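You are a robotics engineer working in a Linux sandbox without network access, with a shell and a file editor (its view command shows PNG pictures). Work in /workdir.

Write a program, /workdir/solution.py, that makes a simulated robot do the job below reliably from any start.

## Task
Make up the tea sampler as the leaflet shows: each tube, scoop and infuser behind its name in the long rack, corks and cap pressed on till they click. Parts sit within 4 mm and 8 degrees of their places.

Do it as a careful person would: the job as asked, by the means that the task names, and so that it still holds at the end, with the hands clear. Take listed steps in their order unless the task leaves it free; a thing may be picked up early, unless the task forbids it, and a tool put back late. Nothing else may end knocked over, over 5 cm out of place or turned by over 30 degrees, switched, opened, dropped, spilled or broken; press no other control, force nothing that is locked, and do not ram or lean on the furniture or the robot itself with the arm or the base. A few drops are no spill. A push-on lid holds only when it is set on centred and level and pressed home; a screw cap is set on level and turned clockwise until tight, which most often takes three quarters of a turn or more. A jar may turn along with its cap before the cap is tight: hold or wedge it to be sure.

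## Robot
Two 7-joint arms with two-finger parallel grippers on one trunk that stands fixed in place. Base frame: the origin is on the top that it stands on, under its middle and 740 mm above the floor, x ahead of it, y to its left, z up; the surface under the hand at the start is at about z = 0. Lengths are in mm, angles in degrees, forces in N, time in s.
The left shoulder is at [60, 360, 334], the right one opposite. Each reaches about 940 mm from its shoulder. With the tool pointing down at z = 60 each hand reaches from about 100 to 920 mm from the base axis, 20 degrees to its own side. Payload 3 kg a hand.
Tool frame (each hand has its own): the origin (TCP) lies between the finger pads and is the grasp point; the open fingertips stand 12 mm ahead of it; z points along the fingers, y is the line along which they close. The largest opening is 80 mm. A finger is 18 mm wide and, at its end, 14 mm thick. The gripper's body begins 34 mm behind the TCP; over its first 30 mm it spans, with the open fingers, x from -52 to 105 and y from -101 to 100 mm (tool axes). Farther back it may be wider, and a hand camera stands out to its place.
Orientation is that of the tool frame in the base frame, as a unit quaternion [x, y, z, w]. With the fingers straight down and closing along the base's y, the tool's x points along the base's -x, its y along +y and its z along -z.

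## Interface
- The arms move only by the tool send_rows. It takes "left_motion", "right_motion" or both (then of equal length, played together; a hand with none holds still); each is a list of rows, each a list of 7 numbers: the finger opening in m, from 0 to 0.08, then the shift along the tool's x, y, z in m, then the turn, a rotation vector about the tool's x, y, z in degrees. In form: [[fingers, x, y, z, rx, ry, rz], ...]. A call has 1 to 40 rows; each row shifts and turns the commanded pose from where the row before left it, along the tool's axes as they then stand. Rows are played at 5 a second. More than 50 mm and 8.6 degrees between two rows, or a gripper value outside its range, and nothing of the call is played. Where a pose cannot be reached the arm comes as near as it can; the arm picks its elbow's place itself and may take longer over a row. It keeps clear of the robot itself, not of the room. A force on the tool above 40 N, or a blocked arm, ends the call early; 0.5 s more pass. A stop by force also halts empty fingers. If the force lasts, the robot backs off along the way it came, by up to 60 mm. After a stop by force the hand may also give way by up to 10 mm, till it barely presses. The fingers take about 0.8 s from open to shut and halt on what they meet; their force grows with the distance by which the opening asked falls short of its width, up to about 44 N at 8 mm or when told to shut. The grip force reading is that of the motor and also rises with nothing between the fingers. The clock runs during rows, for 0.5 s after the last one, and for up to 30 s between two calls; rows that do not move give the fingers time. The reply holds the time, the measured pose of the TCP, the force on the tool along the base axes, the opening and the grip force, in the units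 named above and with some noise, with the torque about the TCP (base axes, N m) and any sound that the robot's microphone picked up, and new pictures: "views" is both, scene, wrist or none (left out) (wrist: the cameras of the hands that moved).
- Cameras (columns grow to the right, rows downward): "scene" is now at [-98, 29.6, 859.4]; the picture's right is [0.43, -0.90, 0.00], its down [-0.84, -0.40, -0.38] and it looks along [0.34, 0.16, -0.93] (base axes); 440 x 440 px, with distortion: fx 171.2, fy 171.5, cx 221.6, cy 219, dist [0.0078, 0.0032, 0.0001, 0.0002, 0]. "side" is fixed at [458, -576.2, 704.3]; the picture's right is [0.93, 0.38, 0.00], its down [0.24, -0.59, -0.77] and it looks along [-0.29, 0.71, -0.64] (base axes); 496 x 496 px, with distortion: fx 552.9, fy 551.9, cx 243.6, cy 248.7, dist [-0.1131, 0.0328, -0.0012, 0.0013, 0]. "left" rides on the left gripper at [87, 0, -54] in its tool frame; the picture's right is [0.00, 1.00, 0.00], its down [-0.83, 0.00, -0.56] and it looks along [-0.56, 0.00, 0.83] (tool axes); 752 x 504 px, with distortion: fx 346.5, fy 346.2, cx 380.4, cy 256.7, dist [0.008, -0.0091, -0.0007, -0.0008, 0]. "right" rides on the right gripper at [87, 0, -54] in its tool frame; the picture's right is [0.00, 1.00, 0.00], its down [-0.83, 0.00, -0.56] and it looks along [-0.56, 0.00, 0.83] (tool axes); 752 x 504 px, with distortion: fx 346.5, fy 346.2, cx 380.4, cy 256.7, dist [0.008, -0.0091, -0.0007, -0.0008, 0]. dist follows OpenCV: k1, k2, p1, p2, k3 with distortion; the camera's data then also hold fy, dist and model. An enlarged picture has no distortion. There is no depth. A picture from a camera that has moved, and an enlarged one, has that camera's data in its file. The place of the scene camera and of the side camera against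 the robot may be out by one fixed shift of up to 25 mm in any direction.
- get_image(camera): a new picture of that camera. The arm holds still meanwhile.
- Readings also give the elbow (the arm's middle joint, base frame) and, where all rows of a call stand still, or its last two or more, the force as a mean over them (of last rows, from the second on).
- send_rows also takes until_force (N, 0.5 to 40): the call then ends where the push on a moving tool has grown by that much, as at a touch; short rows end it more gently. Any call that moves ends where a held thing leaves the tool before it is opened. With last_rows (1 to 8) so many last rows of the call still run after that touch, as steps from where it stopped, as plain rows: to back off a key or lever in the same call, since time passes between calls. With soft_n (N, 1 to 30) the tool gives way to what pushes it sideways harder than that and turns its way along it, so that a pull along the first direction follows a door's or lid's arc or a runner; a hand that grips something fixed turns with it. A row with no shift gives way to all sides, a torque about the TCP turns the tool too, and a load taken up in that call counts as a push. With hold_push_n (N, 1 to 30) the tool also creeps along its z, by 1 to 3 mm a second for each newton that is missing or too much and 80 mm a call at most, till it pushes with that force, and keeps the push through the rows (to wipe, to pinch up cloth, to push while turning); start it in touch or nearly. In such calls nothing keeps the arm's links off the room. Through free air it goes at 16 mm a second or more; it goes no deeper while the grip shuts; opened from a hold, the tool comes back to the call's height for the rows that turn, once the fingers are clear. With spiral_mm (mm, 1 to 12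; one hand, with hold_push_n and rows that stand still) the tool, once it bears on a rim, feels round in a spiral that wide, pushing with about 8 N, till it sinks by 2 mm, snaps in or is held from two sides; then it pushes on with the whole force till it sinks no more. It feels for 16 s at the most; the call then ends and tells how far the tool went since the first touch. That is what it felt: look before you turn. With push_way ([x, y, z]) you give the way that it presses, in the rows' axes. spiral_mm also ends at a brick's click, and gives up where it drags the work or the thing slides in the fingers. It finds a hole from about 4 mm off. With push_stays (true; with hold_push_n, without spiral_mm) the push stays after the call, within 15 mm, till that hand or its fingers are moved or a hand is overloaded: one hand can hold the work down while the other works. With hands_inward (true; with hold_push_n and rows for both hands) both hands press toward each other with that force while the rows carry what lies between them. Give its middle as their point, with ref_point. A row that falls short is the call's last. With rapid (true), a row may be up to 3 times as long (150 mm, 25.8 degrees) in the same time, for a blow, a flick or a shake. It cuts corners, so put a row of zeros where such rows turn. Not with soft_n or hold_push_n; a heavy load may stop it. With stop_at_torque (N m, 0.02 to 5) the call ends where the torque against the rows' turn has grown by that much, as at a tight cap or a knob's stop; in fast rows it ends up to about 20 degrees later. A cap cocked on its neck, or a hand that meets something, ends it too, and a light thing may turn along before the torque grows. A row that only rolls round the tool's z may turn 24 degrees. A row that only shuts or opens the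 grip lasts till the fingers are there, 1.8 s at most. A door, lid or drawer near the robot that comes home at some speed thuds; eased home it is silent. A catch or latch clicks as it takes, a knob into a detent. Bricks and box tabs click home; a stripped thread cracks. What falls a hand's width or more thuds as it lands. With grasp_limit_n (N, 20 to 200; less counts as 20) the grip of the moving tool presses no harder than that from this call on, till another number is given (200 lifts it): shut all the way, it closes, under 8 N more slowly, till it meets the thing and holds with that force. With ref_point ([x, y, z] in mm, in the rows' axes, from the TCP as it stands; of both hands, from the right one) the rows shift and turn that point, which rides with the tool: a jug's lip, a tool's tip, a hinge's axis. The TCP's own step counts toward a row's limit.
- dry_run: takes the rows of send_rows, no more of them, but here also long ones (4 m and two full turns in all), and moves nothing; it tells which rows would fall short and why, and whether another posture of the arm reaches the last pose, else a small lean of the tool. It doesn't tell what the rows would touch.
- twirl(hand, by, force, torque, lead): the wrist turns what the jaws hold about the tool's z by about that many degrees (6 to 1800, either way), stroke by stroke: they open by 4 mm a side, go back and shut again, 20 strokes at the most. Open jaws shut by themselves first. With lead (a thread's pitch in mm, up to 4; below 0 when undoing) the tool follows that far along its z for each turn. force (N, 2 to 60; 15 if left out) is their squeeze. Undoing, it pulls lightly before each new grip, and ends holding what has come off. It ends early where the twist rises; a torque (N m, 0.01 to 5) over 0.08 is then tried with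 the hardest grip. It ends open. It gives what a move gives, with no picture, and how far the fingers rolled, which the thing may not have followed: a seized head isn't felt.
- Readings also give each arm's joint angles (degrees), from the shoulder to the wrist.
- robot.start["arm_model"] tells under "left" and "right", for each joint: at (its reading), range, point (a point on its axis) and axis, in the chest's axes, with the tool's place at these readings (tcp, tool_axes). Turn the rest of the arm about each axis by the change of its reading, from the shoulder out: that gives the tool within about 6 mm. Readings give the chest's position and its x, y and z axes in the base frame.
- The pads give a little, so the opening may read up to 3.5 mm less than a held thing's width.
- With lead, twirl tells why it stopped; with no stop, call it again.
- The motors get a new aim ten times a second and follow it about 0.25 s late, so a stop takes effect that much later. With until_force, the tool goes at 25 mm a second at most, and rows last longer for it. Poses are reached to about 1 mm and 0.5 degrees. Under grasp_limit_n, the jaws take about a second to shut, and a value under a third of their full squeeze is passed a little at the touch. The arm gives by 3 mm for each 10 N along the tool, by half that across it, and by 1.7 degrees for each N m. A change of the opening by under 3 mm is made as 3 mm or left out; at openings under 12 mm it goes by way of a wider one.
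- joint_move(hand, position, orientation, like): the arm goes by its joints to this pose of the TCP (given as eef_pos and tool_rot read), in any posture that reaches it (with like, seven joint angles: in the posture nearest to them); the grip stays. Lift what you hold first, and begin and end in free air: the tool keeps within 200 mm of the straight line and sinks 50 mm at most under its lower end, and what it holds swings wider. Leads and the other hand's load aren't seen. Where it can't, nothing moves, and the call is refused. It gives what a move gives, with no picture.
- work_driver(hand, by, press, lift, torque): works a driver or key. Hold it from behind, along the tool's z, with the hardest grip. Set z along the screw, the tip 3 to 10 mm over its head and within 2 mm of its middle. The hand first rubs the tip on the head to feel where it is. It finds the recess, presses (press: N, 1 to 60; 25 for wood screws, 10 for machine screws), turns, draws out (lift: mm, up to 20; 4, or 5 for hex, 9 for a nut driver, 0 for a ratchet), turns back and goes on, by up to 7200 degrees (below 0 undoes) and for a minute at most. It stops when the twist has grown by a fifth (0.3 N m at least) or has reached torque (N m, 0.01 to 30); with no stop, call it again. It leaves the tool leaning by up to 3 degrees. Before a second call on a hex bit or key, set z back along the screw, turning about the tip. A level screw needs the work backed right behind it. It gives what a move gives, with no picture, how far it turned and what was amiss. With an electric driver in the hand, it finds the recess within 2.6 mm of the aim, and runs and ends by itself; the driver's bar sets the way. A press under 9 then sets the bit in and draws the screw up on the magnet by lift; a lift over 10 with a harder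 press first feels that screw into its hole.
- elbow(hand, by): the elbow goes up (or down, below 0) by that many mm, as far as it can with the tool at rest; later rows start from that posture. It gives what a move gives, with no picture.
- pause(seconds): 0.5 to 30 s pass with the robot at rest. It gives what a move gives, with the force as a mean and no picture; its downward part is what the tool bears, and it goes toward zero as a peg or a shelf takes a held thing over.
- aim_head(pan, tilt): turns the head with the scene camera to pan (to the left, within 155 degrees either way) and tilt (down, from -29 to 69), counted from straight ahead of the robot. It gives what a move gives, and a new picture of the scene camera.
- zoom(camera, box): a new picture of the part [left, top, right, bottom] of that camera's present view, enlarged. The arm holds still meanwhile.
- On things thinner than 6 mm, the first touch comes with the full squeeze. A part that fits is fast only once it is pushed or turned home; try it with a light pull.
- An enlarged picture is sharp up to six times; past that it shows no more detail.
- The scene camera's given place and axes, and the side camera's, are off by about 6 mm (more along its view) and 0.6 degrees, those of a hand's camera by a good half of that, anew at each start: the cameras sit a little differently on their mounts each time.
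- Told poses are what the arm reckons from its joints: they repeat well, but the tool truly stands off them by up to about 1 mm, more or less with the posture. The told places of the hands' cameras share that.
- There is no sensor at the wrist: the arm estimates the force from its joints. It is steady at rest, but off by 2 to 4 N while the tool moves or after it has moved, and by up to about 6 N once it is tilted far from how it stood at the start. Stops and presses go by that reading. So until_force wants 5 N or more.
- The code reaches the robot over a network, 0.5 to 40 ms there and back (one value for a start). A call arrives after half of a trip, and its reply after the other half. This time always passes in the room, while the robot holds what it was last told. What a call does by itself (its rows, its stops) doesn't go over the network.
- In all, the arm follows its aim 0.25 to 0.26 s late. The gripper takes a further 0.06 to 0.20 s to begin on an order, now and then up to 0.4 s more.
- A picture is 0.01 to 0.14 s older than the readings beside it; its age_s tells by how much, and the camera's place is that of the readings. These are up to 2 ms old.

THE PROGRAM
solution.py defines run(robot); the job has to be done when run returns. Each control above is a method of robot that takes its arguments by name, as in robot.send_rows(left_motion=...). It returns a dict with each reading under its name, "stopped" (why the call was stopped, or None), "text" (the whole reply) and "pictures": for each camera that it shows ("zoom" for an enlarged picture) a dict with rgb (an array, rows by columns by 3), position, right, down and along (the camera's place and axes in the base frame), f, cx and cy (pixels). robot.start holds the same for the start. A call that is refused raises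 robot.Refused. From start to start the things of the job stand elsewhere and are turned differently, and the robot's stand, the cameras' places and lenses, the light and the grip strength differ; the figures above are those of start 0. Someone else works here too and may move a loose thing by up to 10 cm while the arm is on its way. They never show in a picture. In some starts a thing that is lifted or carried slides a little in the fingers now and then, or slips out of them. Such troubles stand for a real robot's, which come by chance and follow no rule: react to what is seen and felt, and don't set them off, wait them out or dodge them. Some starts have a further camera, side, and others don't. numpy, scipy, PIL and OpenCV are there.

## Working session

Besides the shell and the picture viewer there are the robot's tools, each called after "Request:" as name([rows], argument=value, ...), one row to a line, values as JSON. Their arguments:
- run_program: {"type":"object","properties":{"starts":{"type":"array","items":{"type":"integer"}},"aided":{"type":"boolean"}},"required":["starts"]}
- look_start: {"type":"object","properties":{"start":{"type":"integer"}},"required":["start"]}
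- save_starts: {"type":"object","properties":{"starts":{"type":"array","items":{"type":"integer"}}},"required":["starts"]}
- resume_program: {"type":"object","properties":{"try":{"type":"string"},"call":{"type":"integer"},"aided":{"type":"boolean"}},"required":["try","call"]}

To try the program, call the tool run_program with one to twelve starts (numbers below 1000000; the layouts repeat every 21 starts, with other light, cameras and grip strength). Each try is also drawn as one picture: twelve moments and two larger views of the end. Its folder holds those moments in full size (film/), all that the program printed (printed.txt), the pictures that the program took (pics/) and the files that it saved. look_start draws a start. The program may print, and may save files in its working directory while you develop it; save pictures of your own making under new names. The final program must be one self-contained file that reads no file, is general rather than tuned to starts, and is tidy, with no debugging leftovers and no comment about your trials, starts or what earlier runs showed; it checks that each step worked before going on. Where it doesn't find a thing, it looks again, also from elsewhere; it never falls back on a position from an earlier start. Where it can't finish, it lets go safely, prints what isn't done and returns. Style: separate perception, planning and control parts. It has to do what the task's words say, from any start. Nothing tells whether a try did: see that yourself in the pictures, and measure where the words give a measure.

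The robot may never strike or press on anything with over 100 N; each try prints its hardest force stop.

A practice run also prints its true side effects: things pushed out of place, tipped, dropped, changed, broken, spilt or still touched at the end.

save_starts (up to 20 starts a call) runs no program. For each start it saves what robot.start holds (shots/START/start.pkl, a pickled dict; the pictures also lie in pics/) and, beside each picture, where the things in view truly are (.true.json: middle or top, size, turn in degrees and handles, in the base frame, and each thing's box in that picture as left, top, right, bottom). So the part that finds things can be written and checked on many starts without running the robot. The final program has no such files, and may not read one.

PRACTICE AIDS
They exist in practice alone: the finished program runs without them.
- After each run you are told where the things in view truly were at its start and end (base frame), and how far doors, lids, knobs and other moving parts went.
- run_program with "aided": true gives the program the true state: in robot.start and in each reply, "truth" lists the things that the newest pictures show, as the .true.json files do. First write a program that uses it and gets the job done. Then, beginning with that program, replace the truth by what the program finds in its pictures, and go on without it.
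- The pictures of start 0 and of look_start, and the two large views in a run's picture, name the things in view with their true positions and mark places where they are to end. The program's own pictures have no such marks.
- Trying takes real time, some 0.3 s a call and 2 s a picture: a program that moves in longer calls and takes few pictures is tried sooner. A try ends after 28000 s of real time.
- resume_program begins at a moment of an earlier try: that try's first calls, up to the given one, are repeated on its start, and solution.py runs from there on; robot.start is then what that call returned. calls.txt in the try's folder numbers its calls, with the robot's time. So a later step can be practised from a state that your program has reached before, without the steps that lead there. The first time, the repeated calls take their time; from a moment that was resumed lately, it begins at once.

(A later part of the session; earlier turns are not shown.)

```bash
cd /workdir; cat dev/src/45_plan.py
```

```text
# ======================================================================== planning: carrying a part

PARK = np.array([0.0, -45, 0, 80, 0, 70, 0])  # upright, out of the other arm's way
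TRAVEL_HEIGHT = 150.0  # of the lowest point of a hand and its load
LOOK_HEIGHTS = (50.0, 28.0, 10.0)  # from how far over its goal a hand may take its last look
LEANS = (0, 15, -15, 30, -30, 10, -10, 20, -20, 25, -25, 5, -5, 35, -35, 40, -40, 45, -45, 50, -50, 55, -55, 60, -60)
RIGHTING_LEANS = (60, 75, 90, -75, 50, 70, 80, 45, 55, 65, 85, 40, -70, -80, -90, 100, -100, 110, -110)
FLIPPING_LEANS, SHORT_OF_LEVEL = (135, -160, 130, -155), 22.0  # a stopper on its head is laid down; it falls the last bit
TIP_HOLDS = ((0, 0), (4, 3), (8, -3), (8, 3), (4, 9))  # mm back and up: in a tight spot the very fingertips take a stopper
WAYS_UP = ((0, 0), (9, 0), (0, 50), (18, 0), (9, 90), (27, 0))  # tilt and shift away from the near shoulder
GOOD, WEAK = 0.5, 0.15  # a mark that needs no bettering, and that of a last resort
STAND_SHIFT = 38.0  # how far a stand may be drawn back from a stopper that it hems in


class Hold:
    """How a hand holds a part that it takes at `place`.

    The lean counts from the vertical or, if the hand is `righting` a toppled part by a quarter turn, from the part's axis.
    """

    def __init__(self, hand, kind, place, lean, righting=False, tip=(0, 0)):
        self.hand, self.kind, self.lean, self.righting, self.tip = hand, kind, lean, righting, tip
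        self.key = hand, lean, righting, tip
        self.askew, self.flipping = place.tilt > 0 and not righting, place.tilt == 180 and righting
        self.opening = 2 * kind.radius + 11 + 8 * self.askew
        self.fingers = np.concatenate(finger_parts(self.opening))
        self.guards = np.concatenate([guard_balls(self.opening), guard_balls(2 * kind.radius)])
        self.up = tool_axes(0, lean)[2]
        self.grip = 0.6 * kind.height if self.askew else kind.grip - 12 - (finger_parts(0)[0] @ self.up).min()
        upward = self.axes(place, self.turns(place).flat[0])[2]
        lowest = (place.foot + self.grip * place.axes[:, 2])[2] + (self.fingers @ upward).min()
        self.shift = max(3.5 - lowest, 0) * upward  # of the TCP off the part's axis, to keep the fingers off the table
        self.shift += np.array([-tip[0] * np.sign(lean), 0, tip[1]]) @ tool_axes(0, lean)

    def turns(self, place):
        """The turns against the part with which the hand may stand at this place, in groups of near ones."""
        if place.lying and self.righting:
            return np.array([[180.0 * (self.lean < 0)]])
        if self.kind is SCOOP:
            return np.arange(-180, 180, 7.5)[:, None]
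        return np.arange(-180.0, 180, 15)[:, None] + [0, 3, -3, 6, -6]

    def firmness(self, turn):
        """A mark for the grip, which is weak on a stopper's very edge, or with a pad on the scoop's cut-away side."""
        if self.kind is SCOOP:
            return np.interp(90 - abs(90 - abs(turn)), [22.5, 30, 60, 75], [1, GOOD, WEAK, 0])
        return WEAK if self.tip is TIP_HOLDS[-1] else 1.0

    def axes(self, place, turn):
        tilt = place.tilt * self.righting + SHORT_OF_LEVEL * (self.flipping and place.lying)
        return replace(place, tilt=tilt).axes @ tool_axes(turn, self.lean)

    def tcp(self, place, axes):
        return place.foot + self.grip * place.axes[:, 2] + axes @ self.shift

    def pose(self, place, turn):
        axes = self.axes(place, turn)
        return self.tcp(place, axes), axes

    def fits(self, width):
        """Whether shut fingers this far apart have the part as they should."""
        slack = 8.0 if self.askew else 2.0
        return -slack - 3 < width - 2 * self.kind.radius < slack

    def skew(self, turn):
        """How far the part's foot stands off along the tool's y: a pad on its cut-away side holds the scoop aslant."""
        return 4.5 * np.sin(np.radians(turn)) ** 3 * (self.kind is SCOOP)

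    def body(self, tcp, axes):
        """The held part as a block, with the tool at this pose."""
        middle = (self.kind.height / 2 - self.grip) * self.up - self.shift
        return Block(tcp + axes @ middle, (3, 3, self.kind.height / 2 - self.kind.radius + 5),
                     axes @ tool_axes(0, self.lean).T, self.kind.radius - 2)

    def load(self):
        kind = self.kind
        centres = (np.linspace(kind.radius, kind.height - kind.radius, 4) - self.grip)[:, None] * self.up - self.shift
        return Load(np.c_[centres, np.full(4, kind.radius)], self.up, 20.0 if kind is TUBE else 180.0)


@dataclass
class Stance:
    """How a hand stands at a place: its turn, its posture there, and the one over it where its travel ends."""
    turn: float
    posture: np.ndarray
    hover: np.ndarray
    look: float  # from this height it takes its last look and comes straight down
    sight: float  # how much that look shows
    mark: float


@dataclass
class Carry:
    """One hand's way to take a part to `target`."""
    hold: Hold
    target: Place
    pick: Stance
    put: Stance
    merit: float

    @property
    def mark(self):
        return min(self.pick.mark, self.put.mark)


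@dataclass
class Steering:
    """One hand's way to bring a part, without lifting it, to `place` in the hole where it stands swung by `swing`."""
    hold: Hold
    stance: Stance
    place: Place
    swing: np.ndarray
    mark: float


class Planner:
    """Plans how one part gets from where it is to another place, the arms being at `joints`."""

    def __init__(self, scene, part, joints):
        self.scene, self.part, self.joints = scene, part, joints
        self.solids, self.screens = scene.solids(part), scene.screens(part)
        self.known = {}
        self.keep_facing = False  # whether the part has to arrive facing like its target

    def room(self, hold, tcp, axes):
        """For each of these poses 1 if the hand has ample room there, 0 or less if it has none."""
        near = [block for block in self.solids + ROBOT_BLOCKS if block.distance(tcp[0] + 40 * UP) < 160]
        fingers, body = (points @ axes.swapaxes(1, 2) + tcp[:, None] for points in (hold.fingers, HAND_BODY))
        close = [block for block in near if block.distance(tcp[0]) < 80] + [TOP]
        balls = hold.guards[:, :3] @ axes.swapaxes(1, 2) + tcp[:, None]
        marks = [np.ones(len(tcp)), (least_distance(fingers, close) - 1.5) / 3.5,
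                 np.interp(least_distance(body, near + [TOP, self.scene.ground]), [-15, -2, 3, 7], [-4, 0, 0.1, 1]),
                 *(((zone.distance(balls) - hold.guards[:, 3]).min(1) + 1) / 9 for zone in ZONES[hold.hand])]
        marks += [(norm(turn_of(axes @ its_axes.T)) + norm((tcp - its_tcp)[:, :2]) - 10) / 30
                  for hand, its_tcp, its_axes in self.scene.barred if hand == hold.hand]
        return np.min(marks, 0)

    def sight(self, hold, place, tcp, axes, loaded, look):
        """How much the camera sees, from `look` mm higher, of what the hand is making for."""
        kind, screens = self.part.kind, self.screens
        eye = tcp + look * UP + axes @ CAMERA_PLACE
        if loaded and not place.hole:
            return 1.0
        if loaded:
            host = self.scene.at(place.hole) if kind.plug else None
            screens = self.scene.screens(host or self.part) + [hold.body(tcp + look * UP, axes)]
            kind, place = (host.kind, host.place) if host else (None, place)
        if kind is TUBE and norm((eye - place.foot)[:2]) < 35:
            return 0.0
        outline = (kind.outline((eye - place.foot) @ place.axes) if kind
                   else Outline.circle(place.depth * UP, HOLES[place.hole][1]))
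        if not outline.lighter.any():
            return 0.0
        points = outline.placed(place.foot, place.axes).points[::2]
        local = (points - eye) @ axes @ CAMERA_AXES
        screens = [block for block in screens if block.distance((eye + points[0]) / 2) < 150]
        return np.mean((np.abs(local[:, :2]) < [1.0, 0.66] * local[:, 2:]).all(1) & in_sight(eye, points, screens + [TOP]))

    def stances(self, hold, place, loaded):
        """The usable stances at this place, for taking the part or, if `loaded`, for bringing it."""
        key = hold.key, place, loaded
            self.known[key] = [stance for turns in hold.turns(place) for stance in self.stances_near(hold, place, loaded, turns)]

    def stances_near(self, hold, place, loaded, turns):
        """The stances with the roomiest of these turns."""
        all_axes = np.array([hold.axes(place, turn) for turn in turns])
        tcps = hold.tcp(place, all_axes)
        rooms = self.room(hold, tcps[:1], all_axes[:1])
        if rooms[0] < -3 or not len(postures(hold.hand, tcps[0], all_axes[0])):
            return []
        if rooms[0] < 1:
            rooms = self.room(hold, tcps, all_axes)
        turn, tcp, axes, room = (values[rooms.argmax()] for values in (turns, tcps, all_axes, rooms))
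        space = Space(hold.hand, PARK, self.solids)
        low = postures(hold.hand, tcp, axes) if room > 0 else []
        comfort = space.comfort(low[None], hand_too=False) if len(low) else np.zeros(0)
        low = [low[i] for i in np.argsort(-comfort)[:24] if comfort[i] > 0]
        if not low:
            return []
        looks = np.array(LOOK_HEIGHTS) + place.depth if loaded else np.array(LOOK_HEIGHTS[:1])
        for look in looks:
            sight = self.sight(hold, place, tcp, axes, loaded, look)
            if sight > 0.4:
                break
        near = follow(hold.hand, low, tcp + look * UP, axes, step=40.0)
        ceiling = min(room, 0.2 + 0.8 * sight, 1.0 if loaded else hold.firmness(turn))
        marks = np.minimum(space.comfort(np.concatenate([[low], near]), hand_too=False), ceiling)
        found = []
        for top, top_axes, leeway in self.ways_up(hold, tcp + look * UP, axes):
            path = follow(hold.hand, near[-1], top, top_axes, step=40.0)
            risen = np.minimum(space.comfort(path, hand_too=False), np.minimum(marks, leeway))
            found += [Stance(turn, *ends, look, sight, mark) for *ends, mark in zip(low, path[-1], risen) if mark > 0]
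            if risen.max() >= min(marks.max(), GOOD):
                break
        return found

    def ways_up(self, hold, tcp, axes):
        """Hover poses over this pose, each with a mark for the way there: straight up, or off the near shoulder."""
        balls = hold.load().balls
        away = off_shoulder(tcp - WRIST_TO_TCP * axes[:, 2])
        for tilt, shift in WAYS_UP:
            if tilt > hold.load().tilt:
                continue
            turn = tilt * np.cross(UP, away)
            upward = (turn_by(turn) @ axes)[2]
            lowest = tcp[2] + min((np.r_[HAND_BODY, hold.fingers] @ upward).min(), (balls[:, :3] @ upward - balls[:, 3]).min())
            shares = np.array([0.15, 0.3, 0.5, 0.75, 1.0])
            tcps = tcp + shares[:, None] * (max(TRAVEL_HEIGHT - lowest, 0) * UP + shift * away)
            all_axes = turn_by(shares[:, None] * turn) @ axes
            leeway = 1.0
            if tilt or shift:
                carried = least_distance(balls[:, :3] @ all_axes.swapaxes(1, 2) + tcps[:, None], self.solids + ROBOT_BLOCKS)
                leeway = min(self.room(hold, tcps, all_axes).min(), (carried.min() - hold.kind.radius - 3) / 5, 0.6)
            if leeway > 0:
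                yield tcps[-1], all_axes[-1], leeway

    def carry(self, hold, origin, target, floor):
        """The best carry with this hold and a mark over `floor`, or None."""
        ends = {(origin, False): [], (target, True): []}
        for end in sorted(ends, key=lambda end: (hold.key, *end) not in self.known):
            ends[end] = [stance for stance in self.stances(hold, *end) if stance.mark > floor]
            if not ends[end]:
                return None
        picks, puts = ends.values()
        (mark_a, turn_a, hover_a), (mark_b, turn_b, hover_b) = (
            [np.array([getattr(stance, name) for stance in stances]) for name in ("mark", "turn", "hover")]
            for stances in (picks, puts))
        merit = (np.minimum(np.minimum(mark_a[:, None], mark_b), 0.7) + 0.1 * (mark_a[:, None] + mark_b)
                 - joint_distance(hover_a[:, None], hover_b) / 1500 - abs(hold.lean) / 300 - hold.tip[0] / 60
                 - joint_distance(hover_a, self.joints[hold.hand])[:, None] / 2000)
        twist = np.abs(wrap(turn_a[:, None] - turn_b))
        if hold.askew or self.keep_facing:
            merit = np.where(twist > 3, -np.inf, merit - twist / 30)
        if self.part.kind is SCOOP:
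            merit += np.array([[0.4 * hold.firmness(pick.turn) + 0.1 * pick.sight] for pick in picks]) - twist / 300
        a, b = np.unravel_index(merit.argmax(), merit.shape)
        return Carry(hold, target, picks[a], puts[b], merit[a, b]) if np.isfinite(merit[a, b]) else None

    def direct(self, origin, target, floor=0.0):
        """The best carry by either hand with a mark over `floor`, or None."""
        best, turn = None, origin.tilt - target.tilt
        for holds in self.holds(origin, turn > 0, not target.hole) if turn < 180 else []:
            if max(best.mark if best else 0, floor) >= min(GOOD, holds[0].firmness(0)):
                break
            for carry in filter(None, (self.carry(hold, origin, target, floor) for hold in holds)):
                if not best or carry.merit > best.merit:
                    best = carry
        return best

    def holds(self, place, righting, tips_too):
        """Pairs of holds, one for each hand, the plainest first."""
        for tip in TIP_HOLDS if tips_too and self.part.kind.plug and not place.tilt else TIP_HOLDS[:1]:
            for lean in (RIGHTING_LEANS if place.lying else FLIPPING_LEANS) if righting else LEANS:
                yield [Hold(hand, self.part.kind, place, lean, righting, tip) for hand in HANDS]

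    def ease(self):
        """The mark, up to GOOD, of the best way to take the part where it is."""
        best = 0.0
        for holds in self.holds(self.part.place, False, True):
            if best >= min(GOOD, holds[0].firmness(0)):
                break
            best = max([best] + [stance.mark for hold in holds for stance in self.stances(hold, self.part.place, False)])
        return min(best, GOOD)

    def regrip(self, bearing):
        """The hold and stance in which the jaws close on the part most nearly along this bearing, or None."""
        place = self.part.place
        options = [(hold, stance) for holds in itertools.islice(self.holds(place, False, False), 5)
                   for hold in holds for stance in self.stances(hold, place, False)]
        return max(options, default=None, key=lambda pair: min(pair[1].mark, GOOD) - abs(pair[0].lean) / 200
                   + abs(np.sin(np.radians(place.yaw + pair[1].turn - bearing))))

    def steerings(self, hold, place, swing):
        """The ways to bring the part to this place with this hold, from where it stands swung against it."""
        space = Space(hold.hand, PARK, self.solids)
        for turn, group in itertools.groupby(self.stances(hold, place, True), key=lambda stance: stance.turn):
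            stances = list(group)
            poses = [place.swung(share * swing, *hold.pose(place, turn)) for share in (0.25, 0.5, 0.75, 1.0)]
            room = self.room(hold, *map(np.array, zip(*poses))).min()
            path = follow(hold.hand, [stance.posture for stance in stances], *poses[-1])
            for stance, comfort in zip(stances, space.comfort(path, hand_too=False)):
                yield Steering(hold, stance, place, swing, min(stance.mark, comfort, room))

    def steering(self, origin, swing):
        """The best way to undo this swing of the part in its hole or, if that is much easier, a share of its spin."""
        best, floor = None, 0.0
        for share in [share for share in (1.0, 0.5, 0.25) if share == 1 or share * abs(swing[2]) > 12]:
            place = replace(origin, yaw=origin.yaw - share * swing[2])
            for holds in self.holds(place, False, False):
                if floor >= GOOD:
                    return best
                options = [option for hold in holds for option in self.steerings(hold, place, swing * [1, 1, share])]
                better = max((option for option in options if option.mark > floor), default=None, key=lambda option:
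                             min(option.mark, 0.7) + 0.1 * option.hold.firmness(option.stance.turn)
                             - joint_distance(option.stance.hover, self.joints[option.hold.hand]) / 2000)
                best, floor = (better, better.mark + 0.05) if better else (best, floor)
            floor += 0.2 * bool(best)
        return best

    def stopovers(self, target):
        """Places where the part can be set down to be taken anew, those that both hands reach best first."""
        scene, part = self.scene, self.part
        if part.kind is TUBE:
            places = [scene.seat(hole) for hole in TEAS if hole != target.hole and not scene.at(hole)]
            return sorted(places, key=lambda place: abs(place.foot[1]))[:4]
        if part.kind.plug:
            spots = free_spots(scene, self.solids)[:3]
            if part.place.tilt:
                return [on_table(part.kind, spot, 90, yaw) for spot in spots for yaw in (0, 90, 180, 270)]
            return [Place(spot) for spot in spots]
        return []

    def plan(self, target):
        """The carry that takes the part to the target or, if that is much easier, to a stopover; or None."""
        best = self.direct(self.part.place, target)
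        if best and self.part.kind is SCOOP:  # it is carried in a firm grip only if it can be turned in the rack
            spin = wrap(best.put.turn - best.pick.turn)
            self.keep_facing = not self.steering(replace(target, yaw=target.yaw + spin), spin * UP)
            return self.keep_facing and self.direct(self.part.place, target) or best
        to_beat = best.mark + 0.15 if best else 0.0
        for stopover in self.stopovers(target):
            if to_beat >= GOOD:
                break
            second = self.direct(stopover, target, to_beat)
            first = second and self.direct(self.part.place, stopover, to_beat)
            if first:
                best, to_beat = first, min(first.mark, second.mark) + 0.1
        if self.part.place.tilt == 180:
            for spot in free_spots(self.scene, self.solids)[:3]:
                best = best or self.direct(self.part.place, on_table(self.part.kind, spot, 180))
        return best


def free_spots(scene, solids):
    """Spots on the bare table before the robot, well apart, those with most room around them first."""
    grid = grid_of(np.array([[180.0, -260], [480, 260]]), 10.0)
    spots = np.concatenate([grid, np.full(grid.shape[:2] + (1,), 30.0)], -1)
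    room = np.min([block.distance(spots) for block in solids if block is not TOP] + [scene.ground.distance(spots) + 15], 0)
    score = np.where(room > 40, np.minimum(room, 110) - np.abs(grid[..., 1]) / 10, 0)
    return [at_height(grid[cell], 0) for cell in peaks(score, grid, 0, 50)]


def candidates(scene, name, hole):
    """The parts of this name that may go to the hole; of corks first the one that leaves all with short ways."""
    parts = [part for part in scene.named(name) if not (part.kind.plug and part.place.hole)]
    if len(parts) < 2:
        return parts
    holes = [tea for tea in TEAS if not scene.at(tea, stopper=True)]
    cost = np.array([[norm(part.middle - scene.seat(other).foot) ** 2 for other in holes] for part in parts])
    allotted = {parts[i]: holes[j] for i, j in zip(*linear_sum_assignment(cost))}
    return sorted(parts, key=lambda part: (allotted.get(part) != hole, norm(part.middle - scene.seat(hole).foot)))


def early_carry(scene, stopper, joints):
    """The carry that brings a stopper into the open, if the filled rack would make it harder to take; else None."""
    filled = copy.copy(scene)
    filled.parts = [Part(part.name, scene.seat(part.name)) if part.kind is TUBE or (stopper.name == "cap" and not part.kind.plug)
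                    else part for part in scene.parts]
    late = Planner(filled, stopper, joints).ease()
    if late >= GOOD:
        return None
    planner, best = Planner(scene, stopper, joints), None
    for place in planner.stopovers(None):
        best = planner.direct(stopper.place, place, 0.05 + (best.mark if best else late)) or best
    return best


def clearing_drag(scene, stopper, joints):
    """The tool by which to draw its stand back from a stopper that it hems in, and the carry that does so; else None."""
    ease = Planner(scene, stopper, joints).ease()
    for tool in scene.named("scoop") + scene.named("infuser") if ease < WEAK else []:
        if tool.place.hole or scene.stand_of(tool) in scene.drawn:
            continue
        after = copy.deepcopy(scene)
        twin = after.parts[scene.parts.index(tool)]
        stand = after.stands[scene.stand_of(tool)]
        after.draw_stand(twin, STAND_SHIFT * stand.axes[:, 0])
        edge = skin((stand.half[0] - STAND_SHIFT, stand.half[0]), (-stand.half[1], stand.half[1]), (8, 9), 8) @ stand.axes.T
        others = [block for block in after.solids(twin)[1:] if block is not stand] + [scene.ground]
        if least_distance(edge + stand.centre, others) > 3:
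            planner = Planner(after, after.parts[scene.parts.index(stopper)], joints)
            carry = planner.ease() > ease + 0.1 and Planner(scene, tool, joints).direct(tool.place, twin.place)
            if carry:
                return tool, carry
    return None
```

```bash
cd /workdir; cat dev/src/50_rig.py dev/src/70_job.py
```

```text
# ======================================================================== control

OUT_OF_REACH = "out of reach"


class Setback(Exception):
    """A step did not work out; the job looks again and tries anew."""


class Rethink(Setback):
    """A plan turned out not to fit, with nothing disturbed; the job plans anew."""


class Rig:
    """The robot's controls in terms of poses in the base frame, with its latest readings."""

    def __init__(self, robot):
        self.robot, self.reading = robot, robot.start
        self.aim = {hand: self.pose(hand) for hand in HANDS}  # the commanded pose, from which rows go on
        self.opening = {hand: min(self.width(hand), 80.0) for hand in HANDS}
        self.mount = {hand: np.zeros(6) for hand in HANDS}
        self.fault = None  # why the last rows did not get to their end
        self.clicked = False  # set when a click is heard

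    def pose(self, hand):
        return (np.array(self.reading[f"{hand}_eef_pos"], float),
                Rotation.from_quat(self.reading[f"{hand}_tool_rot"]).as_matrix())

    def joints(self, hand):
        return np.array(self.reading[f"{hand}_joint angles"], float)

    def force(self, hand):
        return np.array(self.reading.get(f"{hand}_mean force", self.reading[f"{hand}_ft_force"]), float)

    def width(self, hand):
        return self.reading[f"{hand}_width"]

    def rows(self, hand, position, axes, step, most=40):
        """The rows of a straight move from the commanded pose."""
        start, start_axes = self.aim[hand]
        turn = turn_of(start_axes.T @ axes)
        count = min(int(max(norm(position - start) / step, norm(turn) / 7)) + 1, most)
        shifts = [(position - start) @ start_axes @ turn_by(turn * i / count) / 1000 for i in range(count)]
        return [[self.opening[hand] / 1000, *(np.r_[shift, turn] / count).tolist()] for shift in shifts]

    def reaches(self, hand, position, axes):
        """Whether the robot would make this straight move in full."""
        return "fall short" not in self.robot.dry_run(**{f"{hand}_motion": self.rows(hand, position, axes, 10.0)})["text"]

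    def line(self, hand, position=None, axes=None, opening=None, step=40.0, rest=0, **options):
        """Moves the TCP straight to a pose, `step` mm a row, and rests for some rows. False if it didn't get there."""
        start, start_axes = self.aim[hand]
        position, axes = start if position is None else position, start_axes if axes is None else axes
        if opening is not None:
            self.opening[hand] = opening
        motion = self.rows(hand, position, axes, step, 40 - rest) + [[self.opening[hand] / 1000] + [0.0] * 6] * rest
        self.reading = self.robot.send_rows(**{f"{hand}_motion": motion}, **options)
        self.clicked |= any(sound in str(self.reading.get("heard")) for sound in ("snap", "click"))
        self.fault = self.reading["stopped"] or (OUT_OF_REACH if OUT_OF_REACH in self.reading["text"] else None)
        if not self.fault:
            self.aim[hand] = position, axes
        elif "row's line" in self.fault:
            share = (self.pose(hand)[0] - start) @ (position - start) / max(norm(position - start) ** 2, 1e-6)
            self.aim[hand] = start + share * (position - start), start_axes @ turn_by(share * turn_of(start_axes.T @ axes))
        else:
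            self.aim[hand] = self.pose(hand)
        return not self.fault

    def look(self, hand, position=None, **options):
        """The hand camera's view, taken at rest after a straight move to `position`, if one is given."""
        if not self.line(hand, position, rest=1, views="wrist", **options):
            raise Setback(self.fault)
        return View(self.reading["pictures"][hand], self.pose(hand)[0], self.width(hand), self.mount[hand])

    def swing(self, hand, joints):
        """Goes to a posture, or the robot's nearest one, by a joint move. False if the robot refused it."""
        position, axes = tool_pose(hand, joints)
        try:
            self.reading = self.robot.joint_move(hand=hand, position=position.tolist(), like=joints.tolist(),
                                                 orientation=Rotation.from_matrix(axes).as_quat().tolist())
        except self.robot.Refused:
            return False
        if self.reading["stopped"]:
            self.aim[hand] = self.pose(hand)
            raise Setback(self.reading["stopped"])
        self.aim[hand] = position, axes
        return True


# ======================================================================== the job

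STEPS = ([(tea, tea) for tea in TEAS] + [("cork", tea) for tea in TEAS]
         + [("scoop", "scoop"), ("infuser", "infuser"), ("cap", "infuser")])  # which part goes to which hole
SURVEY = {"left": (600, 350, 100), "right": (-400, -180, 40)}  # where across the table each hand looks
SURVEY_ANGLES = ((6, 0), (28, 75), (28, -75), (25, 0))  # slant and yaw of the camera, survey after survey
RACK_ANGLES = (((30, 90), (10, 0), (30, -90)), ((25, 45), (25, -45), (20, 135)), ((35, 0), (15, -90), (15, 90)))


class Job:
    def __init__(self, robot):
        self.rig, self.scene = Rig(robot), Scene()
        self.worker = Worker(self.rig, self.scene)

    def joints(self):
        return {hand: self.rig.joints(hand) for hand in HANDS}

    # ------------------------------------------------------------ finding things

    def survey(self, slant, yaw):
        """Each hand's views of the table."""
        return {hand: [view for y in places for view in self.worker.look_at(hand, np.array([285.0, y, 0]), 500, slant, yaw)]
                for hand, places in SURVEY.items()}

    def calibrate_hand(self, hand, wide, pose):
        """Finds how this hand's camera sits. Gives the rack's pose and the close views of it."""
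        close = []
        for angles in RACK_ANGLES:
            close += [view for angle in angles for view in self.worker.look_at(hand, at_height(pose, RACK_TOP), 280, *angle)]
            fit = calibrate(close + wide[1:], pose)
            note("calibrated", fit.values[:9].round(2).tolist(), round(fit.support, 2))
            if fit.support > 0.6:
                self.rig.mount[hand] = fit.values[:6]
                for view in wide:
                    view.set_mount(self.rig.mount[hand])
                return fit.values[6:9], close
        raise Setback(f"the {hand} camera gives no clear view of the rack")

    def find_everything(self):
        """Looks over the table, and again from elsewhere, till the rack and all parts are found."""
        scene, wide = self.scene, {hand: [] for hand in HANDS}
        for angles in SURVEY_ANGLES:
            wide = {hand: wide[hand] + more for hand, more in self.survey(*angles).items()}
            views = wide["left"] + wide["right"]
            if scene.rack is None:
                pose, close = find_rack(views), []
                if pose is None:
                    continue
                for hand in reversed(HANDS):
                    pose, own = self.calibrate_hand(hand, wide[hand], pose)
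                    close += own
                scene.rack = right_way_round(close, pose)
            scene.ground = Ground(views)
            scene.leaflets = find_leaflets(scene.ground)
            read_stands(views, scene)
            read_stoppers(views, scene)
            note("parts", len(scene.parts))
            if not scene.missing():
                return
        if set(scene.missing()) - {"cork", "cap"}:  # a stopper may still come to light when the stands are empty
            raise Setback("not found: " + ", ".join(["the rack"] if scene.rack is None else scene.missing()))

    def find_stoppers_again(self):
        """Looks over the table anew, as stoppers may have dropped or been moved."""
        views = []
        for angles in SURVEY_ANGLES:
            views += sum(self.survey(*angles).values(), [])
            read_stoppers(views, self.scene)
            note("again", len(self.scene.parts), [(p.middle.round().tolist(), p.place.tilt) for p in self.scene.parts if p.kind.plug and not p.place.hole])
            if not {"cork", "cap"} & set(self.scene.missing()):
                return

    # ------------------------------------------------------------ the steps

    def make_room(self):
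        """Brings those stoppers into the open that the filled rack would hem in."""
        for stopper in [part for part in self.scene.parts if part.kind.plug]:
            carry = early_carry(self.scene, stopper, self.joints())
            if carry:
                note("EARLY", stopper.name, stopper.place.foot.round(), carry.hold.key, carry.pick.turn, round(carry.mark, 2), round(carry.pick.sight, 2))
                self.worker.carry(stopper, carry)

    def filled(self, name, hole):
        part = self.scene.at(hole, stopper=bool(KINDS[name].plug))
        return part if part and part.name == name else None

    def straighten(self, part):
        """Sets a part upright in its stand, or turns the scoop in the rack till it faces the side with the names."""
        for _ in range(7):
            lean, hole = self.worker.sight_lean(part), part.place.hole
            spin = wrap(part.place.yaw - self.scene.seat(hole).yaw) if hole else 0.0
            part.flaw = "sits askew" if abs(spin) > 2 or norm(lean) > (4.0 if hole else 2.5) else None
            steering = part.flaw and Planner(self.scene, part, self.joints()).steering(part.place, np.array([*lean, spin]))
            if not steering:
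                return
            note("STEER", steering.swing.round(1), steering.hold.key, steering.stance.turn, round(steering.mark, 2))
            self.worker.steer(part, steering)

    def choose(self, name, hole):
        """A part of this name and its next carry towards the hole. A stand that hems it in is first drawn back."""
        for part in candidates(self.scene, name, hole):
            if part.flaw and not part.kind.plug and not part.place.hole:
                self.straighten(part)
            drag = part.kind.plug and clearing_drag(self.scene, part, self.joints())
            if drag:
                note("DRAG", drag[0].name, drag[1].hold.key, drag[1].pick.turn, round(drag[1].mark, 2))
                self.worker.drag(*drag)
            carry = Planner(self.scene, part, self.joints()).plan(self.scene.seat(hole, name if part.kind.plug else None))
            if carry:
                return part, carry
        raise Setback(f"no {name} found that can be brought to its place")

    def make_fast(self, stopper):
        """Sets a stopper straight that has not clicked, with the jaws now this way and now that."""
        for turn in (45, -45, 0, 60, -60):
            regrip = stopper.flaw and Planner(self.scene, stopper, self.joints()).regrip(stopper.place.yaw + turn)
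            if regrip:
                note("RESEAT", regrip[0].key, regrip[1].turn, round(regrip[1].mark, 2))
                self.worker.reseat(stopper, *regrip)
            if stopper.flaw != "sits askew":
                return

    def deliver(self, name, hole):
        """Brings a part of this name to the hole, by way of a stopover where that is needed."""
        for _ in range(5):
            part = self.filled(name, hole)
            if part and part.kind.plug:
                return self.make_fast(part)
            if part and name == "scoop":
                return self.straighten(part)
            if part and not part.flaw:
                return
            part, carry = self.choose(name, hole)
            note("CARRY", part.name, part.place.foot.round(), "to", carry.target.hole, carry.hold.key, carry.pick.turn, carry.put.turn, round(carry.mark, 2), round(carry.pick.sight, 2), round(carry.put.sight, 2))
            self.worker.carry(part, carry)
        if not self.filled(name, hole):
            raise Rethink(f"the {name} got no further than a stopover")

    def persist(self, action, *arguments):
        """Carries out an action. After a setback it clears the hands, looks again and tries anew, a few times."""
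        patience, in_doubt = 6.0, False
        while True:
            try:
                self.worker.clear_hands()
                if in_doubt and self.scene.ground:
                    self.find_stoppers_again()
                in_doubt = False
                return action(*arguments)
            except Setback as setback:
                note("SETBACK", arguments, setback); print("SETBACK", *arguments, round(self.rig.reading["time_s"]), str(setback)[:50])
                in_doubt |= not isinstance(setback, Rethink)
                patience -= 0.4 if isinstance(setback, Rethink) else 1.0
                if patience <= 0:
                    raise

    def run(self):
        for hand in HANDS:
            x, y, _ = self.rig.pose(hand)[0]
            self.rig.line(hand, np.array([min(x, 500), y, 380]))
        try:
            self.persist(self.find_everything)
            self.persist(self.make_room)
            for step in STEPS:
                self.persist(self.deliver, *step)
        except Setback as setback:
            print("Stopped:", setback)
        self.worker.withdraw()
        self.report()

    def report(self):
        left = [f"{name} to the {hole} hole" for name, hole in STEPS if not self.filled(name, hole)]
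        left += [f"the {part.name} at the {part.place.hole} hole {part.flaw}" for part in self.scene.parts if part.flaw and part.place.hole]
        print("Not done: " + "; ".join(left) if left else "The tea sampler is made up.")


def run(robot):
    Job(robot).run()
```

```bash
cd /workdir; cat dev/src/60_skills.py
```

```text
TOUCH = 7.0  # N: a guarded move ends at this push
SEEN, GLIMPSED = 0.45, 0.35  # shares of an outline that tell where a thing is, and that it is there
# Where a hole is felt for, one after the other: along and across the jaws.
FEEL = sorted((np.array([1.7 * (i + j % 2 / 2), 1.6 * j]) for i in range(-7, 8) for j in range(-6, 7)),
              key=lambda offset: norm(offset * [1, 1.2]))[:100]


class Worker:
    """Moves the arms about the scene, and takes and sets parts."""

    def __init__(self, rig, scene):
        self.rig, self.scene = rig, scene
        self.rng = np.random.default_rng(0)
        self.held = None  # the part in a hand, how it is held, and the stance in which it was taken
        self.way_back = None  # for a hand that is down among the things: the hand, a clear height, and its hover

    # ------------------------------------------------------------ travelling and looking

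    def space(self, hand, load=None):
        return Space(hand, self.rig.joints(other_hand(hand)), self.scene.airspace(), load)

    def step_to(self, space, joints):
        """One leg of a route, by a joint move or else straight. True if it ends in about this posture."""
        rig, hand = self.rig, space.hand
        pose = tool_pose(hand, joints)
        if not rig.swing(hand, joints) and space.comfort(follow(hand, rig.joints(hand), *pose))[0] > 0 and rig.reaches(hand, *pose):
            self.move(hand, *pose, step=30.0)
        return np.abs(rig.joints(hand) - joints).max() < 20 and norm(rig.pose(hand)[0] - pose[0]) < 10

    def travel(self, hand, goals, load=None):
        """Goes to the first of these postures to which a way is found. False if there is none."""
        space = self.space(hand, load)
        for attempt, goal in enumerate((goals * 6)[:6]):
            path = space.route(self.rig.joints(hand), goal, self.rng, attempt >= 3, 25.0 - 2.5 * attempt)
            note("route", hand, path and len(path))
            if path and all(self.step_to(space, joints) for joints in path):
                return True
        return False

    def park(self, hand):
        if np.abs(self.rig.joints(hand) - PARK).max() > 15 and not self.travel(hand, [PARK]):
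            raise Setback(f"the {hand} arm finds no way back")

    def look_at(self, hand, target, distance, slant, yaw):
        """A list of the view of this target, empty if the hand gets to no such vantage."""
        self.park(other_hand(hand))
        goals = vantages(self.space(hand), self.rig.joints(hand), target, distance, slant, yaw)
        return [self.rig.look(hand, opening=80.0)] if self.travel(hand, goals) else []

    def sight_part(self, part, view, reach, screens):
        """How much of the part's outline shows near its place in this view. Corrects the place if that is enough."""
        place, support = locate([view], part.kind, part.place, screens, reach)
        note("see", part.name, (place.foot - part.place.foot).round(1), round(support, 2))
        if support > SEEN:
            part.place = replace(place, foot=at_height(place.foot, part.place.foot[2]))
        return support

    def sight_target(self, part, target, view, screens):
        """The target as this view shows it, and how much of its outline shows."""
        scene, host = self.scene, self.scene.at(target.hole)
        if part.kind.plug:
            known = host.place.foot
            support = self.sight_part(host, view, 5.0, screens + scene.screens(host))
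            way = view.position - known - BAND_HIGH * UP
            if abs(way[2]) < 0.3 * norm(way):  # a level view tells the bearing but not the range
                way = at_height(way, 0) / norm(way[:2])
                host.place = replace(host.place, foot=host.place.foot - (host.place.foot - known) @ way * way)
            return replace(target, foot=at_height(host.place.foot, target.foot[2])), support
        pose, support = locate_rack([view], scene, target.hole, screens + scene.screens(part))
        before = scene.seat(target.hole).foot
        if support > SEEN:
            scene.move_rack(pose)
        note("rack", (scene.seat(target.hole).foot - before).round(1), round(support, 2))
        return scene.seat(target.hole), support

    def views_of(self, target, distance, slant, yaws):
        """Views of the target, one after the other, each by the nearer hand or else by the other one."""
        near = HANDS[int(target[1] < 0)]
        for yaw in yaws:
            yield from self.look_at(near, target, distance, slant, yaw) or self.look_at(other_hand(near), target, distance, slant, yaw)

    def is_gone(self, part):
        """Whether there are views of the part's place from elsewhere, and none of them shows it."""
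        looked = False
        for view in self.views_of(part.middle, 280, 22, (0, 70, -70)):
            if self.sight_part(part, view, 6.0, self.scene.screens(part)) > GLIMPSED:
                return False
            looked = True
        return looked

    def sight_lean(self, part):
        """How a part leans in its hole, about x and y; zero if that doesn't show. Takes note if the scoop has spun."""
        place = part.place
        views = list(self.views_of(place.foot + part.kind.opaque * UP, 200, 35, (place.yaw + 155, place.yaw + 205)))
        swing, support = attitude(views, part.kind, place) if views else (None, 0.0)
        note("attitude", views and swing.round(1), round(support, 2))
        if support < SEEN:
            return np.zeros(2)
        if part.kind is SCOOP and abs(swing[2]) > 3.5:
            part.place = replace(place, yaw=place.yaw + swing[2])
        return swing[:2]

    # ------------------------------------------------------------ going down and up

    def move(self, hand, position=None, axes=None, **options):
        if not self.rig.line(hand, position, axes, **options):
            raise Setback(self.rig.fault)

    def bar(self, hand, tcp, axes, setback):
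        """Gives up a pose for good."""
        self.scene.barred.append((hand, tcp, axes))
        raise setback

    def check_reach(self, hand, tcp, axes):
        if not self.rig.reaches(hand, tcp, axes):
            self.bar(hand, tcp, axes, Rethink(OUT_OF_REACH))

    def hover(self, hold, stance, place, load=None):
        if not self.travel(hold.hand, [stance.hover], load):
            self.bar(hold.hand, *hold.pose(place, stance.turn), Rethink("no way there"))

    def draw_near(self, hand, stance, tcp, axes):
        """From the stance's hover to where the hand takes its last look over this pose."""
        self.check_reach(hand, tcp + stance.look * UP, axes)
        self.way_back = hand, tcp[2] + stance.look, stance.hover
        self.move(hand, tcp + stance.look * UP, axes, step=20.0)

    def lift(self):
        """Straight up to where the hand took its last look, edging away from the foot of an arm if the robot balks."""
        rig, (hand, height, _) = self.rig, self.way_back
        for _ in range(3):
            tcp = rig.aim[hand][0]
            if rig.line(hand, at_height(tcp, max(tcp[2], height)), step=15.0):
                return
            if rig.fault != OUT_OF_REACH:
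                raise Setback(rig.fault)
            rig.line(hand, rig.aim[hand][0] + 2.0 * off_shoulder(tcp))
        raise Setback(f"the {hand} hand can't be lifted")

    def return_to_hover(self):
        (hand, _, hover), self.way_back = self.way_back, None
        self.move(hand, *tool_pose(hand, hover), step=25.0)

    def rise(self):
        self.lift()
        self.return_to_hover()

    # ------------------------------------------------------------ taking

    def holding(self):
        return bool(self.held) and self.rig.width(self.held[1].hand) > 8

    def check_hold(self):
        if not self.holding():
            raise Setback("the part has slipped out")

    def check_lie(self, stopper, views, screens):
        """Takes note if a stopper stands or lies otherwise than was thought."""
        place, support = settle_stopper(views, stopper.kind, stopper.middle, screens, stopper.place)
        note("lie", round(support, 2), place.tilt, round(place.yaw))
        if support > 0.6 and not (place.tilt == stopper.place.tilt and place.points_like(stopper.place)):
            stopper.place = place
            raise Rethink(f"the {stopper.name} lies otherwise")

    def approach(self, part, hold, stance):
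        """Brings the open hand close over the part, and corrects the part's place by what the camera sees."""
        rig, hand, screens = self.rig, hold.hand, self.scene.screens(part)
        self.hover(hold, stance, part.place)
        views = [rig.look(hand, opening=hold.opening)]
        first = self.sight_part(part, views[0], 6.0, screens)
        self.draw_near(hand, stance, *hold.pose(part.place, stance.turn))
        views.append(rig.look(hand))
        last = self.sight_part(part, views[1], 3.5, screens)
        if stance.sight > 0.4:
            if part.kind.plug:
                self.check_lie(part, views, screens)
            if last < SEEN if part.kind.plug else max(first, last) < GLIMPSED:
                self.bar(hand, *hold.pose(part.place, stance.turn), Setback(f"the {part.name} is not where it was"))

    def shut_on(self, part, hold, tcp, axes):
        """Comes down the last bit to this pose, and shuts the fingers on the part."""
        rig, hand = self.rig, hold.hand
        if not rig.line(hand, tcp, step=5.0, until_force=TOUCH) and norm(rig.pose(hand)[0] - tcp) > 2.5:
            self.bar(hand, tcp, axes, Setback(f"something is in the way to the {part.name}"))
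        shut = rig.line(hand, opening=0.0, rest=1)
        note("grip", rig.width(hand), (rig.pose(hand)[0] - tcp).round(1), rig.force(hand), rig.reading[f"{hand}_finger_force"])
        if not shut or not hold.fits(rig.width(hand)):
            self.move(hand, opening=hold.opening, rest=3)
            raise Setback(f"the fingers missed the {part.name}")

    def grip(self, part, hold, stance):
        self.approach(part, hold, stance)
        tcp, axes = hold.pose(part.place, stance.turn)
        self.move(hold.hand, tcp + 32 * UP, axes, step=12.0)
        self.check_reach(hold.hand, tcp, axes)
        self.shut_on(part, hold, tcp, axes)

    def take(self, part, hold, stance):
        self.grip(part, hold, stance)
        self.held = part, hold, stance
        self.rise()
        self.check_hold()

    def drag(self, tool, carry):
        """Draws a stand along the table by the tool that stands in it."""
        rig, hand = self.rig, carry.hold.hand
        self.park(other_hand(hand))
        shift = carry.target.foot - tool.place.foot
        self.grip(tool, carry.hold, carry.pick)
        start = rig.aim[hand][0]
        rig.line(hand, start + shift, step=3.0, until_force=10.0)
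        note("drag", (rig.pose(hand)[0] - start).round(1), rig.force(hand))
        shift *= np.clip(((rig.pose(hand)[0] - start) @ shift / norm(shift) - 2.0) / norm(shift), 0, 1)
        rig.line(hand, start + shift, step=3.0)  # back a little, till the tool stands upright
        self.scene.draw_stand(tool, shift)
        self.move(hand, opening=carry.hold.opening, rest=2)
        self.lift()
        self.sight_part(tool, rig.look(hand), 5.0, self.scene.screens(tool))
        self.return_to_hover()

    # ------------------------------------------------------------ setting

    def bring(self, part, hold, stance, target):
        """Carries the held part over the target and lines it up. Gives the target as it was seen."""
        rig, hand, supports = self.rig, hold.hand, []
        self.hover(hold, stance, target, hold.load())
        self.check_hold()
        for last in (False, True):
            tcp, axes = hold.pose(target, stance.turn)
            if last:
                self.draw_near(hand, stance, tcp, axes)
                self.check_reach(hand, tcp, axes)
            if target.hole and (last or norm(rig.pose(hand)[0] - tcp - stance.look * UP) > 20):
                view = rig.look(hand)
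                target, support = self.sight_target(part, target, view, [hold.body(view.tcp, view.tool_axes)])
                supports.append(support)
        self.check_hold()
        if supports and max(supports) < GLIMPSED and stance.sight > 0.6:
            self.bar(hand, tcp, axes, Setback(f"the place for the {part.name} is not where it was"))
        return target

    def feel_in(self, hand, depth, tcp, axes):
        """Lowers the held part till it is well under a rim `depth` over its goal, feeling about for the hole.

        Gives the spot where it went in, or None if a stopper meets another one there.
        """
        rig, touches = self.rig, []
        aside = np.array([np.cross(axes[:, 1], UP), axes[:, 1]])
        above = min(rig.pose(hand)[0][2] - tcp[2], depth + 28)
        for offset in FEEL:
            spot = tcp + offset @ aside
            self.move(hand, spot + above * UP, axes, step=12.0)
            rig.line(hand, spot + 0.5 * UP, step=3.0, until_force=TOUCH)
            self.check_hold()
            height = rig.pose(hand)[0][2] - tcp[2]
            note("feel", tuple(offset.round(1).tolist()), (rig.pose(hand)[0] - tcp).round(1), rig.force(hand))
            rim = np.median(touches or [depth])  # higher than it should be if the part has slid in the fingers
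            if not depth or height < max(0.6 * depth, rim - 0.6 * depth):
                return spot
            if height > depth + 11 and self.held[0].kind.plug:
                return None
            touches.append(height)
            above = max(height, rim, depth) + 6
            self.move(hand, spot + above * UP)
        raise Setback("the part doesn't go in")

    def press(self, hand, home, limit):
        """Pushes straight down towards the spot `home`, ever harder up to `limit` N, till a click is heard."""
        rig = self.rig
        aim = at_height(home, rig.pose(hand)[0][2] - 3)
        while not rig.clicked and aim[2] > home[2] - 30:
            aim = aim - 1.5 * UP
            free = rig.line(hand, aim, step=2.0, rest=1)
            off = rig.pose(hand)[0] - home
            note("press", round(home[2] - aim[2]), off.round(1), rig.force(hand), rig.reading.get("heard"))
            if not free or rig.force(hand)[2] > limit or off[2] < -6:
                break
            aim = aim - 0.7 * at_height(off, 0)  # the arm gives sideways too
        rig.line(hand, at_height(home, rig.pose(hand)[0][2]))

    def press_from_above(self, hand, stopper):
        """Presses a stopper with the shut fingertips. Gives how high over its seat it stays."""
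        tcp, axes = self.rig.aim[hand]
        tip = finger_parts(0)[0] * [1, 0, 1] @ axes.T
        home = stopper.place.foot + stopper.kind.height * UP - tip[tip[:, 2] < tip[:, 2].min() + 1].mean(0)
        self.move(hand, at_height(tcp, home[2] + 18), step=12.0)
        self.move(hand, home + 18 * UP, opening=0.0, rest=5)
        self.rig.line(hand, home, step=2.0, until_force=TOUCH)
        self.press(hand, home, 31.0)
        return self.rig.pose(hand)[0][2] - home[2]

    def press_home(self, stopper, hold, tcp):
        """Presses the stopper between the fingers into its seat and lets go of it. False if none is felt there."""
        self.press(hold.hand, tcp, 25.0)
        self.move(hold.hand, opening=hold.opening, rest=2)
        self.held = None
        proud = 0.0 if self.rig.clicked else self.press_from_above(hold.hand, stopper)
        note("proud", round(proud, 1), self.rig.clicked)
        stopper.flaw = None if self.rig.clicked else "sits askew" if proud > 2.0 else "has not been heard to click"
        return self.rig.clicked or proud > -5.0

    def set_down(self, part, hold, stance, target):
        rig, hand, taken = self.rig, hold.hand, self.held[2]
        target = self.bring(part, hold, stance, target)
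        tcp, axes = hold.pose(target, stance.turn)
        rig.clicked, to_press = False, bool(part.kind.plug and target.hole)
        tcp = self.feel_in(hand, target.depth, tcp - hold.skew(taken.turn) * axes[:, 1], axes)
        if tcp is None:
            if to_press:  # one that slipped out has landed there
                self.scene.parts.append(Part(part.name, target, "sits askew"))
            raise Setback(f"the place for the {part.name} is taken")
        part.place = replace(target, yaw=target.yaw + stance.turn - taken.turn) if part.kind is SCOOP else target
        if to_press:
            there = self.press_home(part, hold, tcp)
            self.lift()
        else:
            self.move(hand, opening=hold.opening, rest=2)
            self.held = None
            self.lift()
            there = self.sight_part(part, rig.look(hand), 5.0, self.scene.screens(part)) > SEEN
        self.return_to_hover()
        if not there and (to_press or self.is_gone(part)):
            self.lose(part)

    def lose(self, part):
        """A stopper is sought anew on the table; any other part is tried again where it should be."""
        if part.kind.plug:
            self.scene.parts.remove(part)
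        raise Setback(f"the {part.name} is not where it was put")

    def carry(self, part, carry):
        self.park(other_hand(carry.hold.hand))
        part.flaw = "may be out of true"
        self.take(part, carry.hold, carry.pick)
        self.set_down(part, carry.hold, carry.put, carry.target)
        if not part.kind.plug:
            part.flaw = None

    # ------------------------------------------------------------ setting straight

    def reach_over(self, hold, stance, place):
        """Brings the open hand close over a place. Gives its pose down there."""
        self.park(other_hand(hold.hand))
        self.hover(hold, stance, place)
        self.move(hold.hand, opening=hold.opening)
        self.draw_near(hold.hand, stance, *hold.pose(place, stance.turn))
        return hold.pose(place, stance.turn)

    def reseat(self, stopper, hold, stance):
        """Shuts the fingers on a stopper where it sits, which sets it straight along the jaws, and presses it home."""
        rig, hand = self.rig, hold.hand
        tcp, _ = self.reach_over(hold, stance, stopper.place)
        rig.line(hand, tcp + 3 * UP, step=4.0, until_force=TOUCH)
        rig.clicked, there = False, True
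        if rig.pose(hand)[0][2] < tcp[2] + 9:
            rig.line(hand, opening=0.0, rest=1)
            note("regrip", rig.width(hand), (rig.pose(hand)[0] - tcp).round(1), rig.force(hand))
            there = self.press_home(stopper, hold, tcp)
        self.rise()
        if not there:
            self.lose(stopper)

    def steer(self, part, steering):
        """Takes a part as it stands in its hole, and swings it to its place there."""
        rig, hold, hand, place = self.rig, steering.hold, steering.hold.hand, steering.place
        tcp, axes = self.reach_over(hold, steering.stance, place)
        over, start = (place.swung(steering.swing, tcp + height * UP, axes) for height in (36, 0))
        self.check_reach(hand, *start)
        self.move(hand, *over, step=12.0)
        self.shut_on(part, hold, *start)
        rig.line(hand, tcp, axes, step=4.0, rest=1)
        note("steered", rig.fault, rig.width(hand), (rig.pose(hand)[0] - tcp).round(1), rig.force(hand))
        part.place = replace(place, yaw=place.yaw + turn_of(rig.aim[hand][1] @ axes.T)[2])
        self.move(hand, opening=hold.opening, rest=3)
        self.rise()

    # ------------------------------------------------------------ after a setback

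    def clear_hands(self):
        """The hand goes back up, and what it still holds goes back to where it came from."""
        if self.way_back:
            self.rise()
        if self.holding():
            part, hold, stance = self.held
            self.set_down(part, hold, stance, part.place)
        self.held = None

    def let_go(self):
        """Lowers what a hand still holds till it rests on something, opens the fingers and lifts the hand."""
        if self.holding():
            rig, hand = self.rig, self.held[1].hand
            tcp = rig.pose(hand)[0]
            rig.line(hand, at_height(tcp, 15.0), step=6.0, until_force=TOUCH)
            rig.line(hand, opening=self.held[1].opening, rest=3)
            rig.line(hand, tcp, step=15.0)
        self.held = None

    def withdraw(self):
        """Empties the hands, come what may, and takes the arms out of the way."""
        with suppress(Setback):
            self.clear_hands()
        self.let_go()
        with suppress(Setback):
            self.clear_hands()
            for hand in HANDS:
                self.park(hand)
```

```bash
cd /workdir; for s in 8 168 169 170 171 172 173 174 175 176 177 178; do echo "== $s"; grep -E "attitude|STEER|CARRY scoop" runs/032_start$s/notes.txt | cut -c1-130; done
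```

```text
== 8
175 attitude [-0.1  0.1 -0. ] 0.87
624 CARRY scoop [331. 379.   6.] to scoop ('left', 15, False, (0, 0)) 22.5 60.0 0.5 1.0 1.0
668 attitude [-0.5  0.6  0.4] 0.96
668 STEER [-0.5  0.6 37. ] ('left', 0, False, (0, 0)) -135.0 0.91
695 attitude [-1.9  2.2  2.1] 0.82
== 168
183 attitude [-0.1  0.9 -0. ] 0.72
596 CARRY scoop [248. 517.   6.] to scoop ('left', -55, False, (0, 0)) -120.0 -120.0 0.15 1.0 0.0
650 attitude [-0.4 -0.6  0.7] 0.97
== 169
520 CARRY scoop [386. 310.   6.] to scoop ('right', 0, False, (0, 0)) -157.5 -127.5 0.92 1.0 1.0
559 attitude [ 0.2 -0.  -0. ] 0.97
559 STEER [ 0.2 -0.  30.1] ('right', 0, False, (0, 0)) -127.5 0.91
585 attitude [0.  0.5 0.9] 0.98
== 170
567 CARRY scoop [405. 538.   6.] to scoop ('left', -25, False, (0, 0)) -157.5 -120.0 0.46 1.0 0.5
602 attitude [0.2 0.  0.3] 1.0
602 STEER [ 0.2  0.  37.6] ('right', 0, False, (0, 0)) -127.5 0.64
633 attitude [0.3 0.4 1.6] 0.97
== 171
169 attitude [-0.5  0.3 -0. ] 0.75
598 CARRY scoop [220. 656.   6.] to scoop ('left', 25, False, (0, 0)) 22.5 60.0 0.52 1.0 1.0
635 attitude [ 0.3 -0.1 -0.2] 0.91
635 STEER [ 0.3 -0.1 37.6] ('left', 35, False, (0, 0)) 60.0 0.47
656 attitude [1.1 0.7 1.5] 1.0
== 172
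534 CARRY scoop [333. 594.   6.] to scoop ('left', -25, False, (0, 0)) -157.5 -127.5 0.27 1.0 0.5
570 attitude [-0.7  0.1 -0.3] 0.82
570 STEER [-0.7  0.1 29.9] ('left', 50, False, (0, 0)) 60.0 0.46
593 attitude [-0.1  1.   3.7] 0.93
593 STEER [-0.1  1.   3.7] ('left', 35, False, (0, 0)) 60.0 0.56
617 attitude [ 0.2  1.6 -6.6] 0.61
617 STEER [ 0.2  1.6 -6.6] ('left', 35, False, (0, 0)) 60.0 0.48
650 attitude [0.2 1.7 2.3] 0.67
== 173
520 CARRY scoop [345. 407.   6.] to scoop ('right', -15, False, (0, 0)) 22.5 -60.0 0.45 1.0 0.83
564 attitude [-0.8 -0.1 -0.2] 0.98
564 STEER [ -0.8  -0.1 -82.4] ('right', 0, False, (0, 0)) -52.5 0.54
591 attitude [-0.3 -0.  -0.5] 1.0
== 174
629 CARRY scoop [399. 341.   6.] to scoop ('right', 0, False, (0, 0)) -22.5 -52.5 0.8 1.0 1.0
668 attitude [-0.3 -0.   0.7] 0.82
668 STEER [ -0.3  -0.  -30. ] ('right', 0, False, (0, 0)) -52.5 0.84
695 attitude [-0.3 -0.  -1.5] 0.69
== 175
200 attitude [-0.4 -0.  -0. ] 0.83
596 CARRY scoop [324. 278.   6.] to scoop ('right', 0, False, (0, 0)) -22.5 -52.5 0.9 1.0 1.0
634 attitude [-0.1 -0.4 -0.7] 0.79
634 STEER [ -0.1  -0.4 -30. ] ('right', 0, False, (0, 0)) -52.5 0.79
660 attitude [ 0.  -0.3 -1.5] 0.71
== 176
176 attitude [ 0.7 -0.8 -0. ] 0.9
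349 attitude [-1.3 -0.3 -0. ] 0.74
637 CARRY scoop [331. 380.   6.] to scoop ('left', 15, False, (0, 0)) 22.5 60.0 0.5 1.0 1.0
678 attitude [-0.3  0.2  1.2] 0.96
678 STEER [-0.3  0.2 37.5] ('left', 0, False, (0, 0)) -127.5 0.74
706 attitude [-0.6 -0.3  0.4] 0.81
== 177
548 CARRY scoop [219. 575.   6.] to scoop ('left', -25, False, (0, 0)) -157.5 -127.5 0.23 1.0 0.5
587 attitude [-0.1  0.  -0.5] 0.9
587 STEER [-0.1  0.  30. ] ('left', 55, False, (0, 0)) 60.0 0.5
616 attitude [0.1 0.7 1.7] 0.91
== 178
522 CARRY scoop [319. 301.   6.] to scoop ('right', 0, False, (0, 0)) -157.5 -127.5 0.93 1.0 1.0
561 attitude [-0.1 -0.1 -0.7] 0.82
561 STEER [-0.1 -0.1 30.1] ('right', 0, False, (0, 0)) -127.5 0.9
586 attitude [-0.1  0.7 -0.1] 0.84
```

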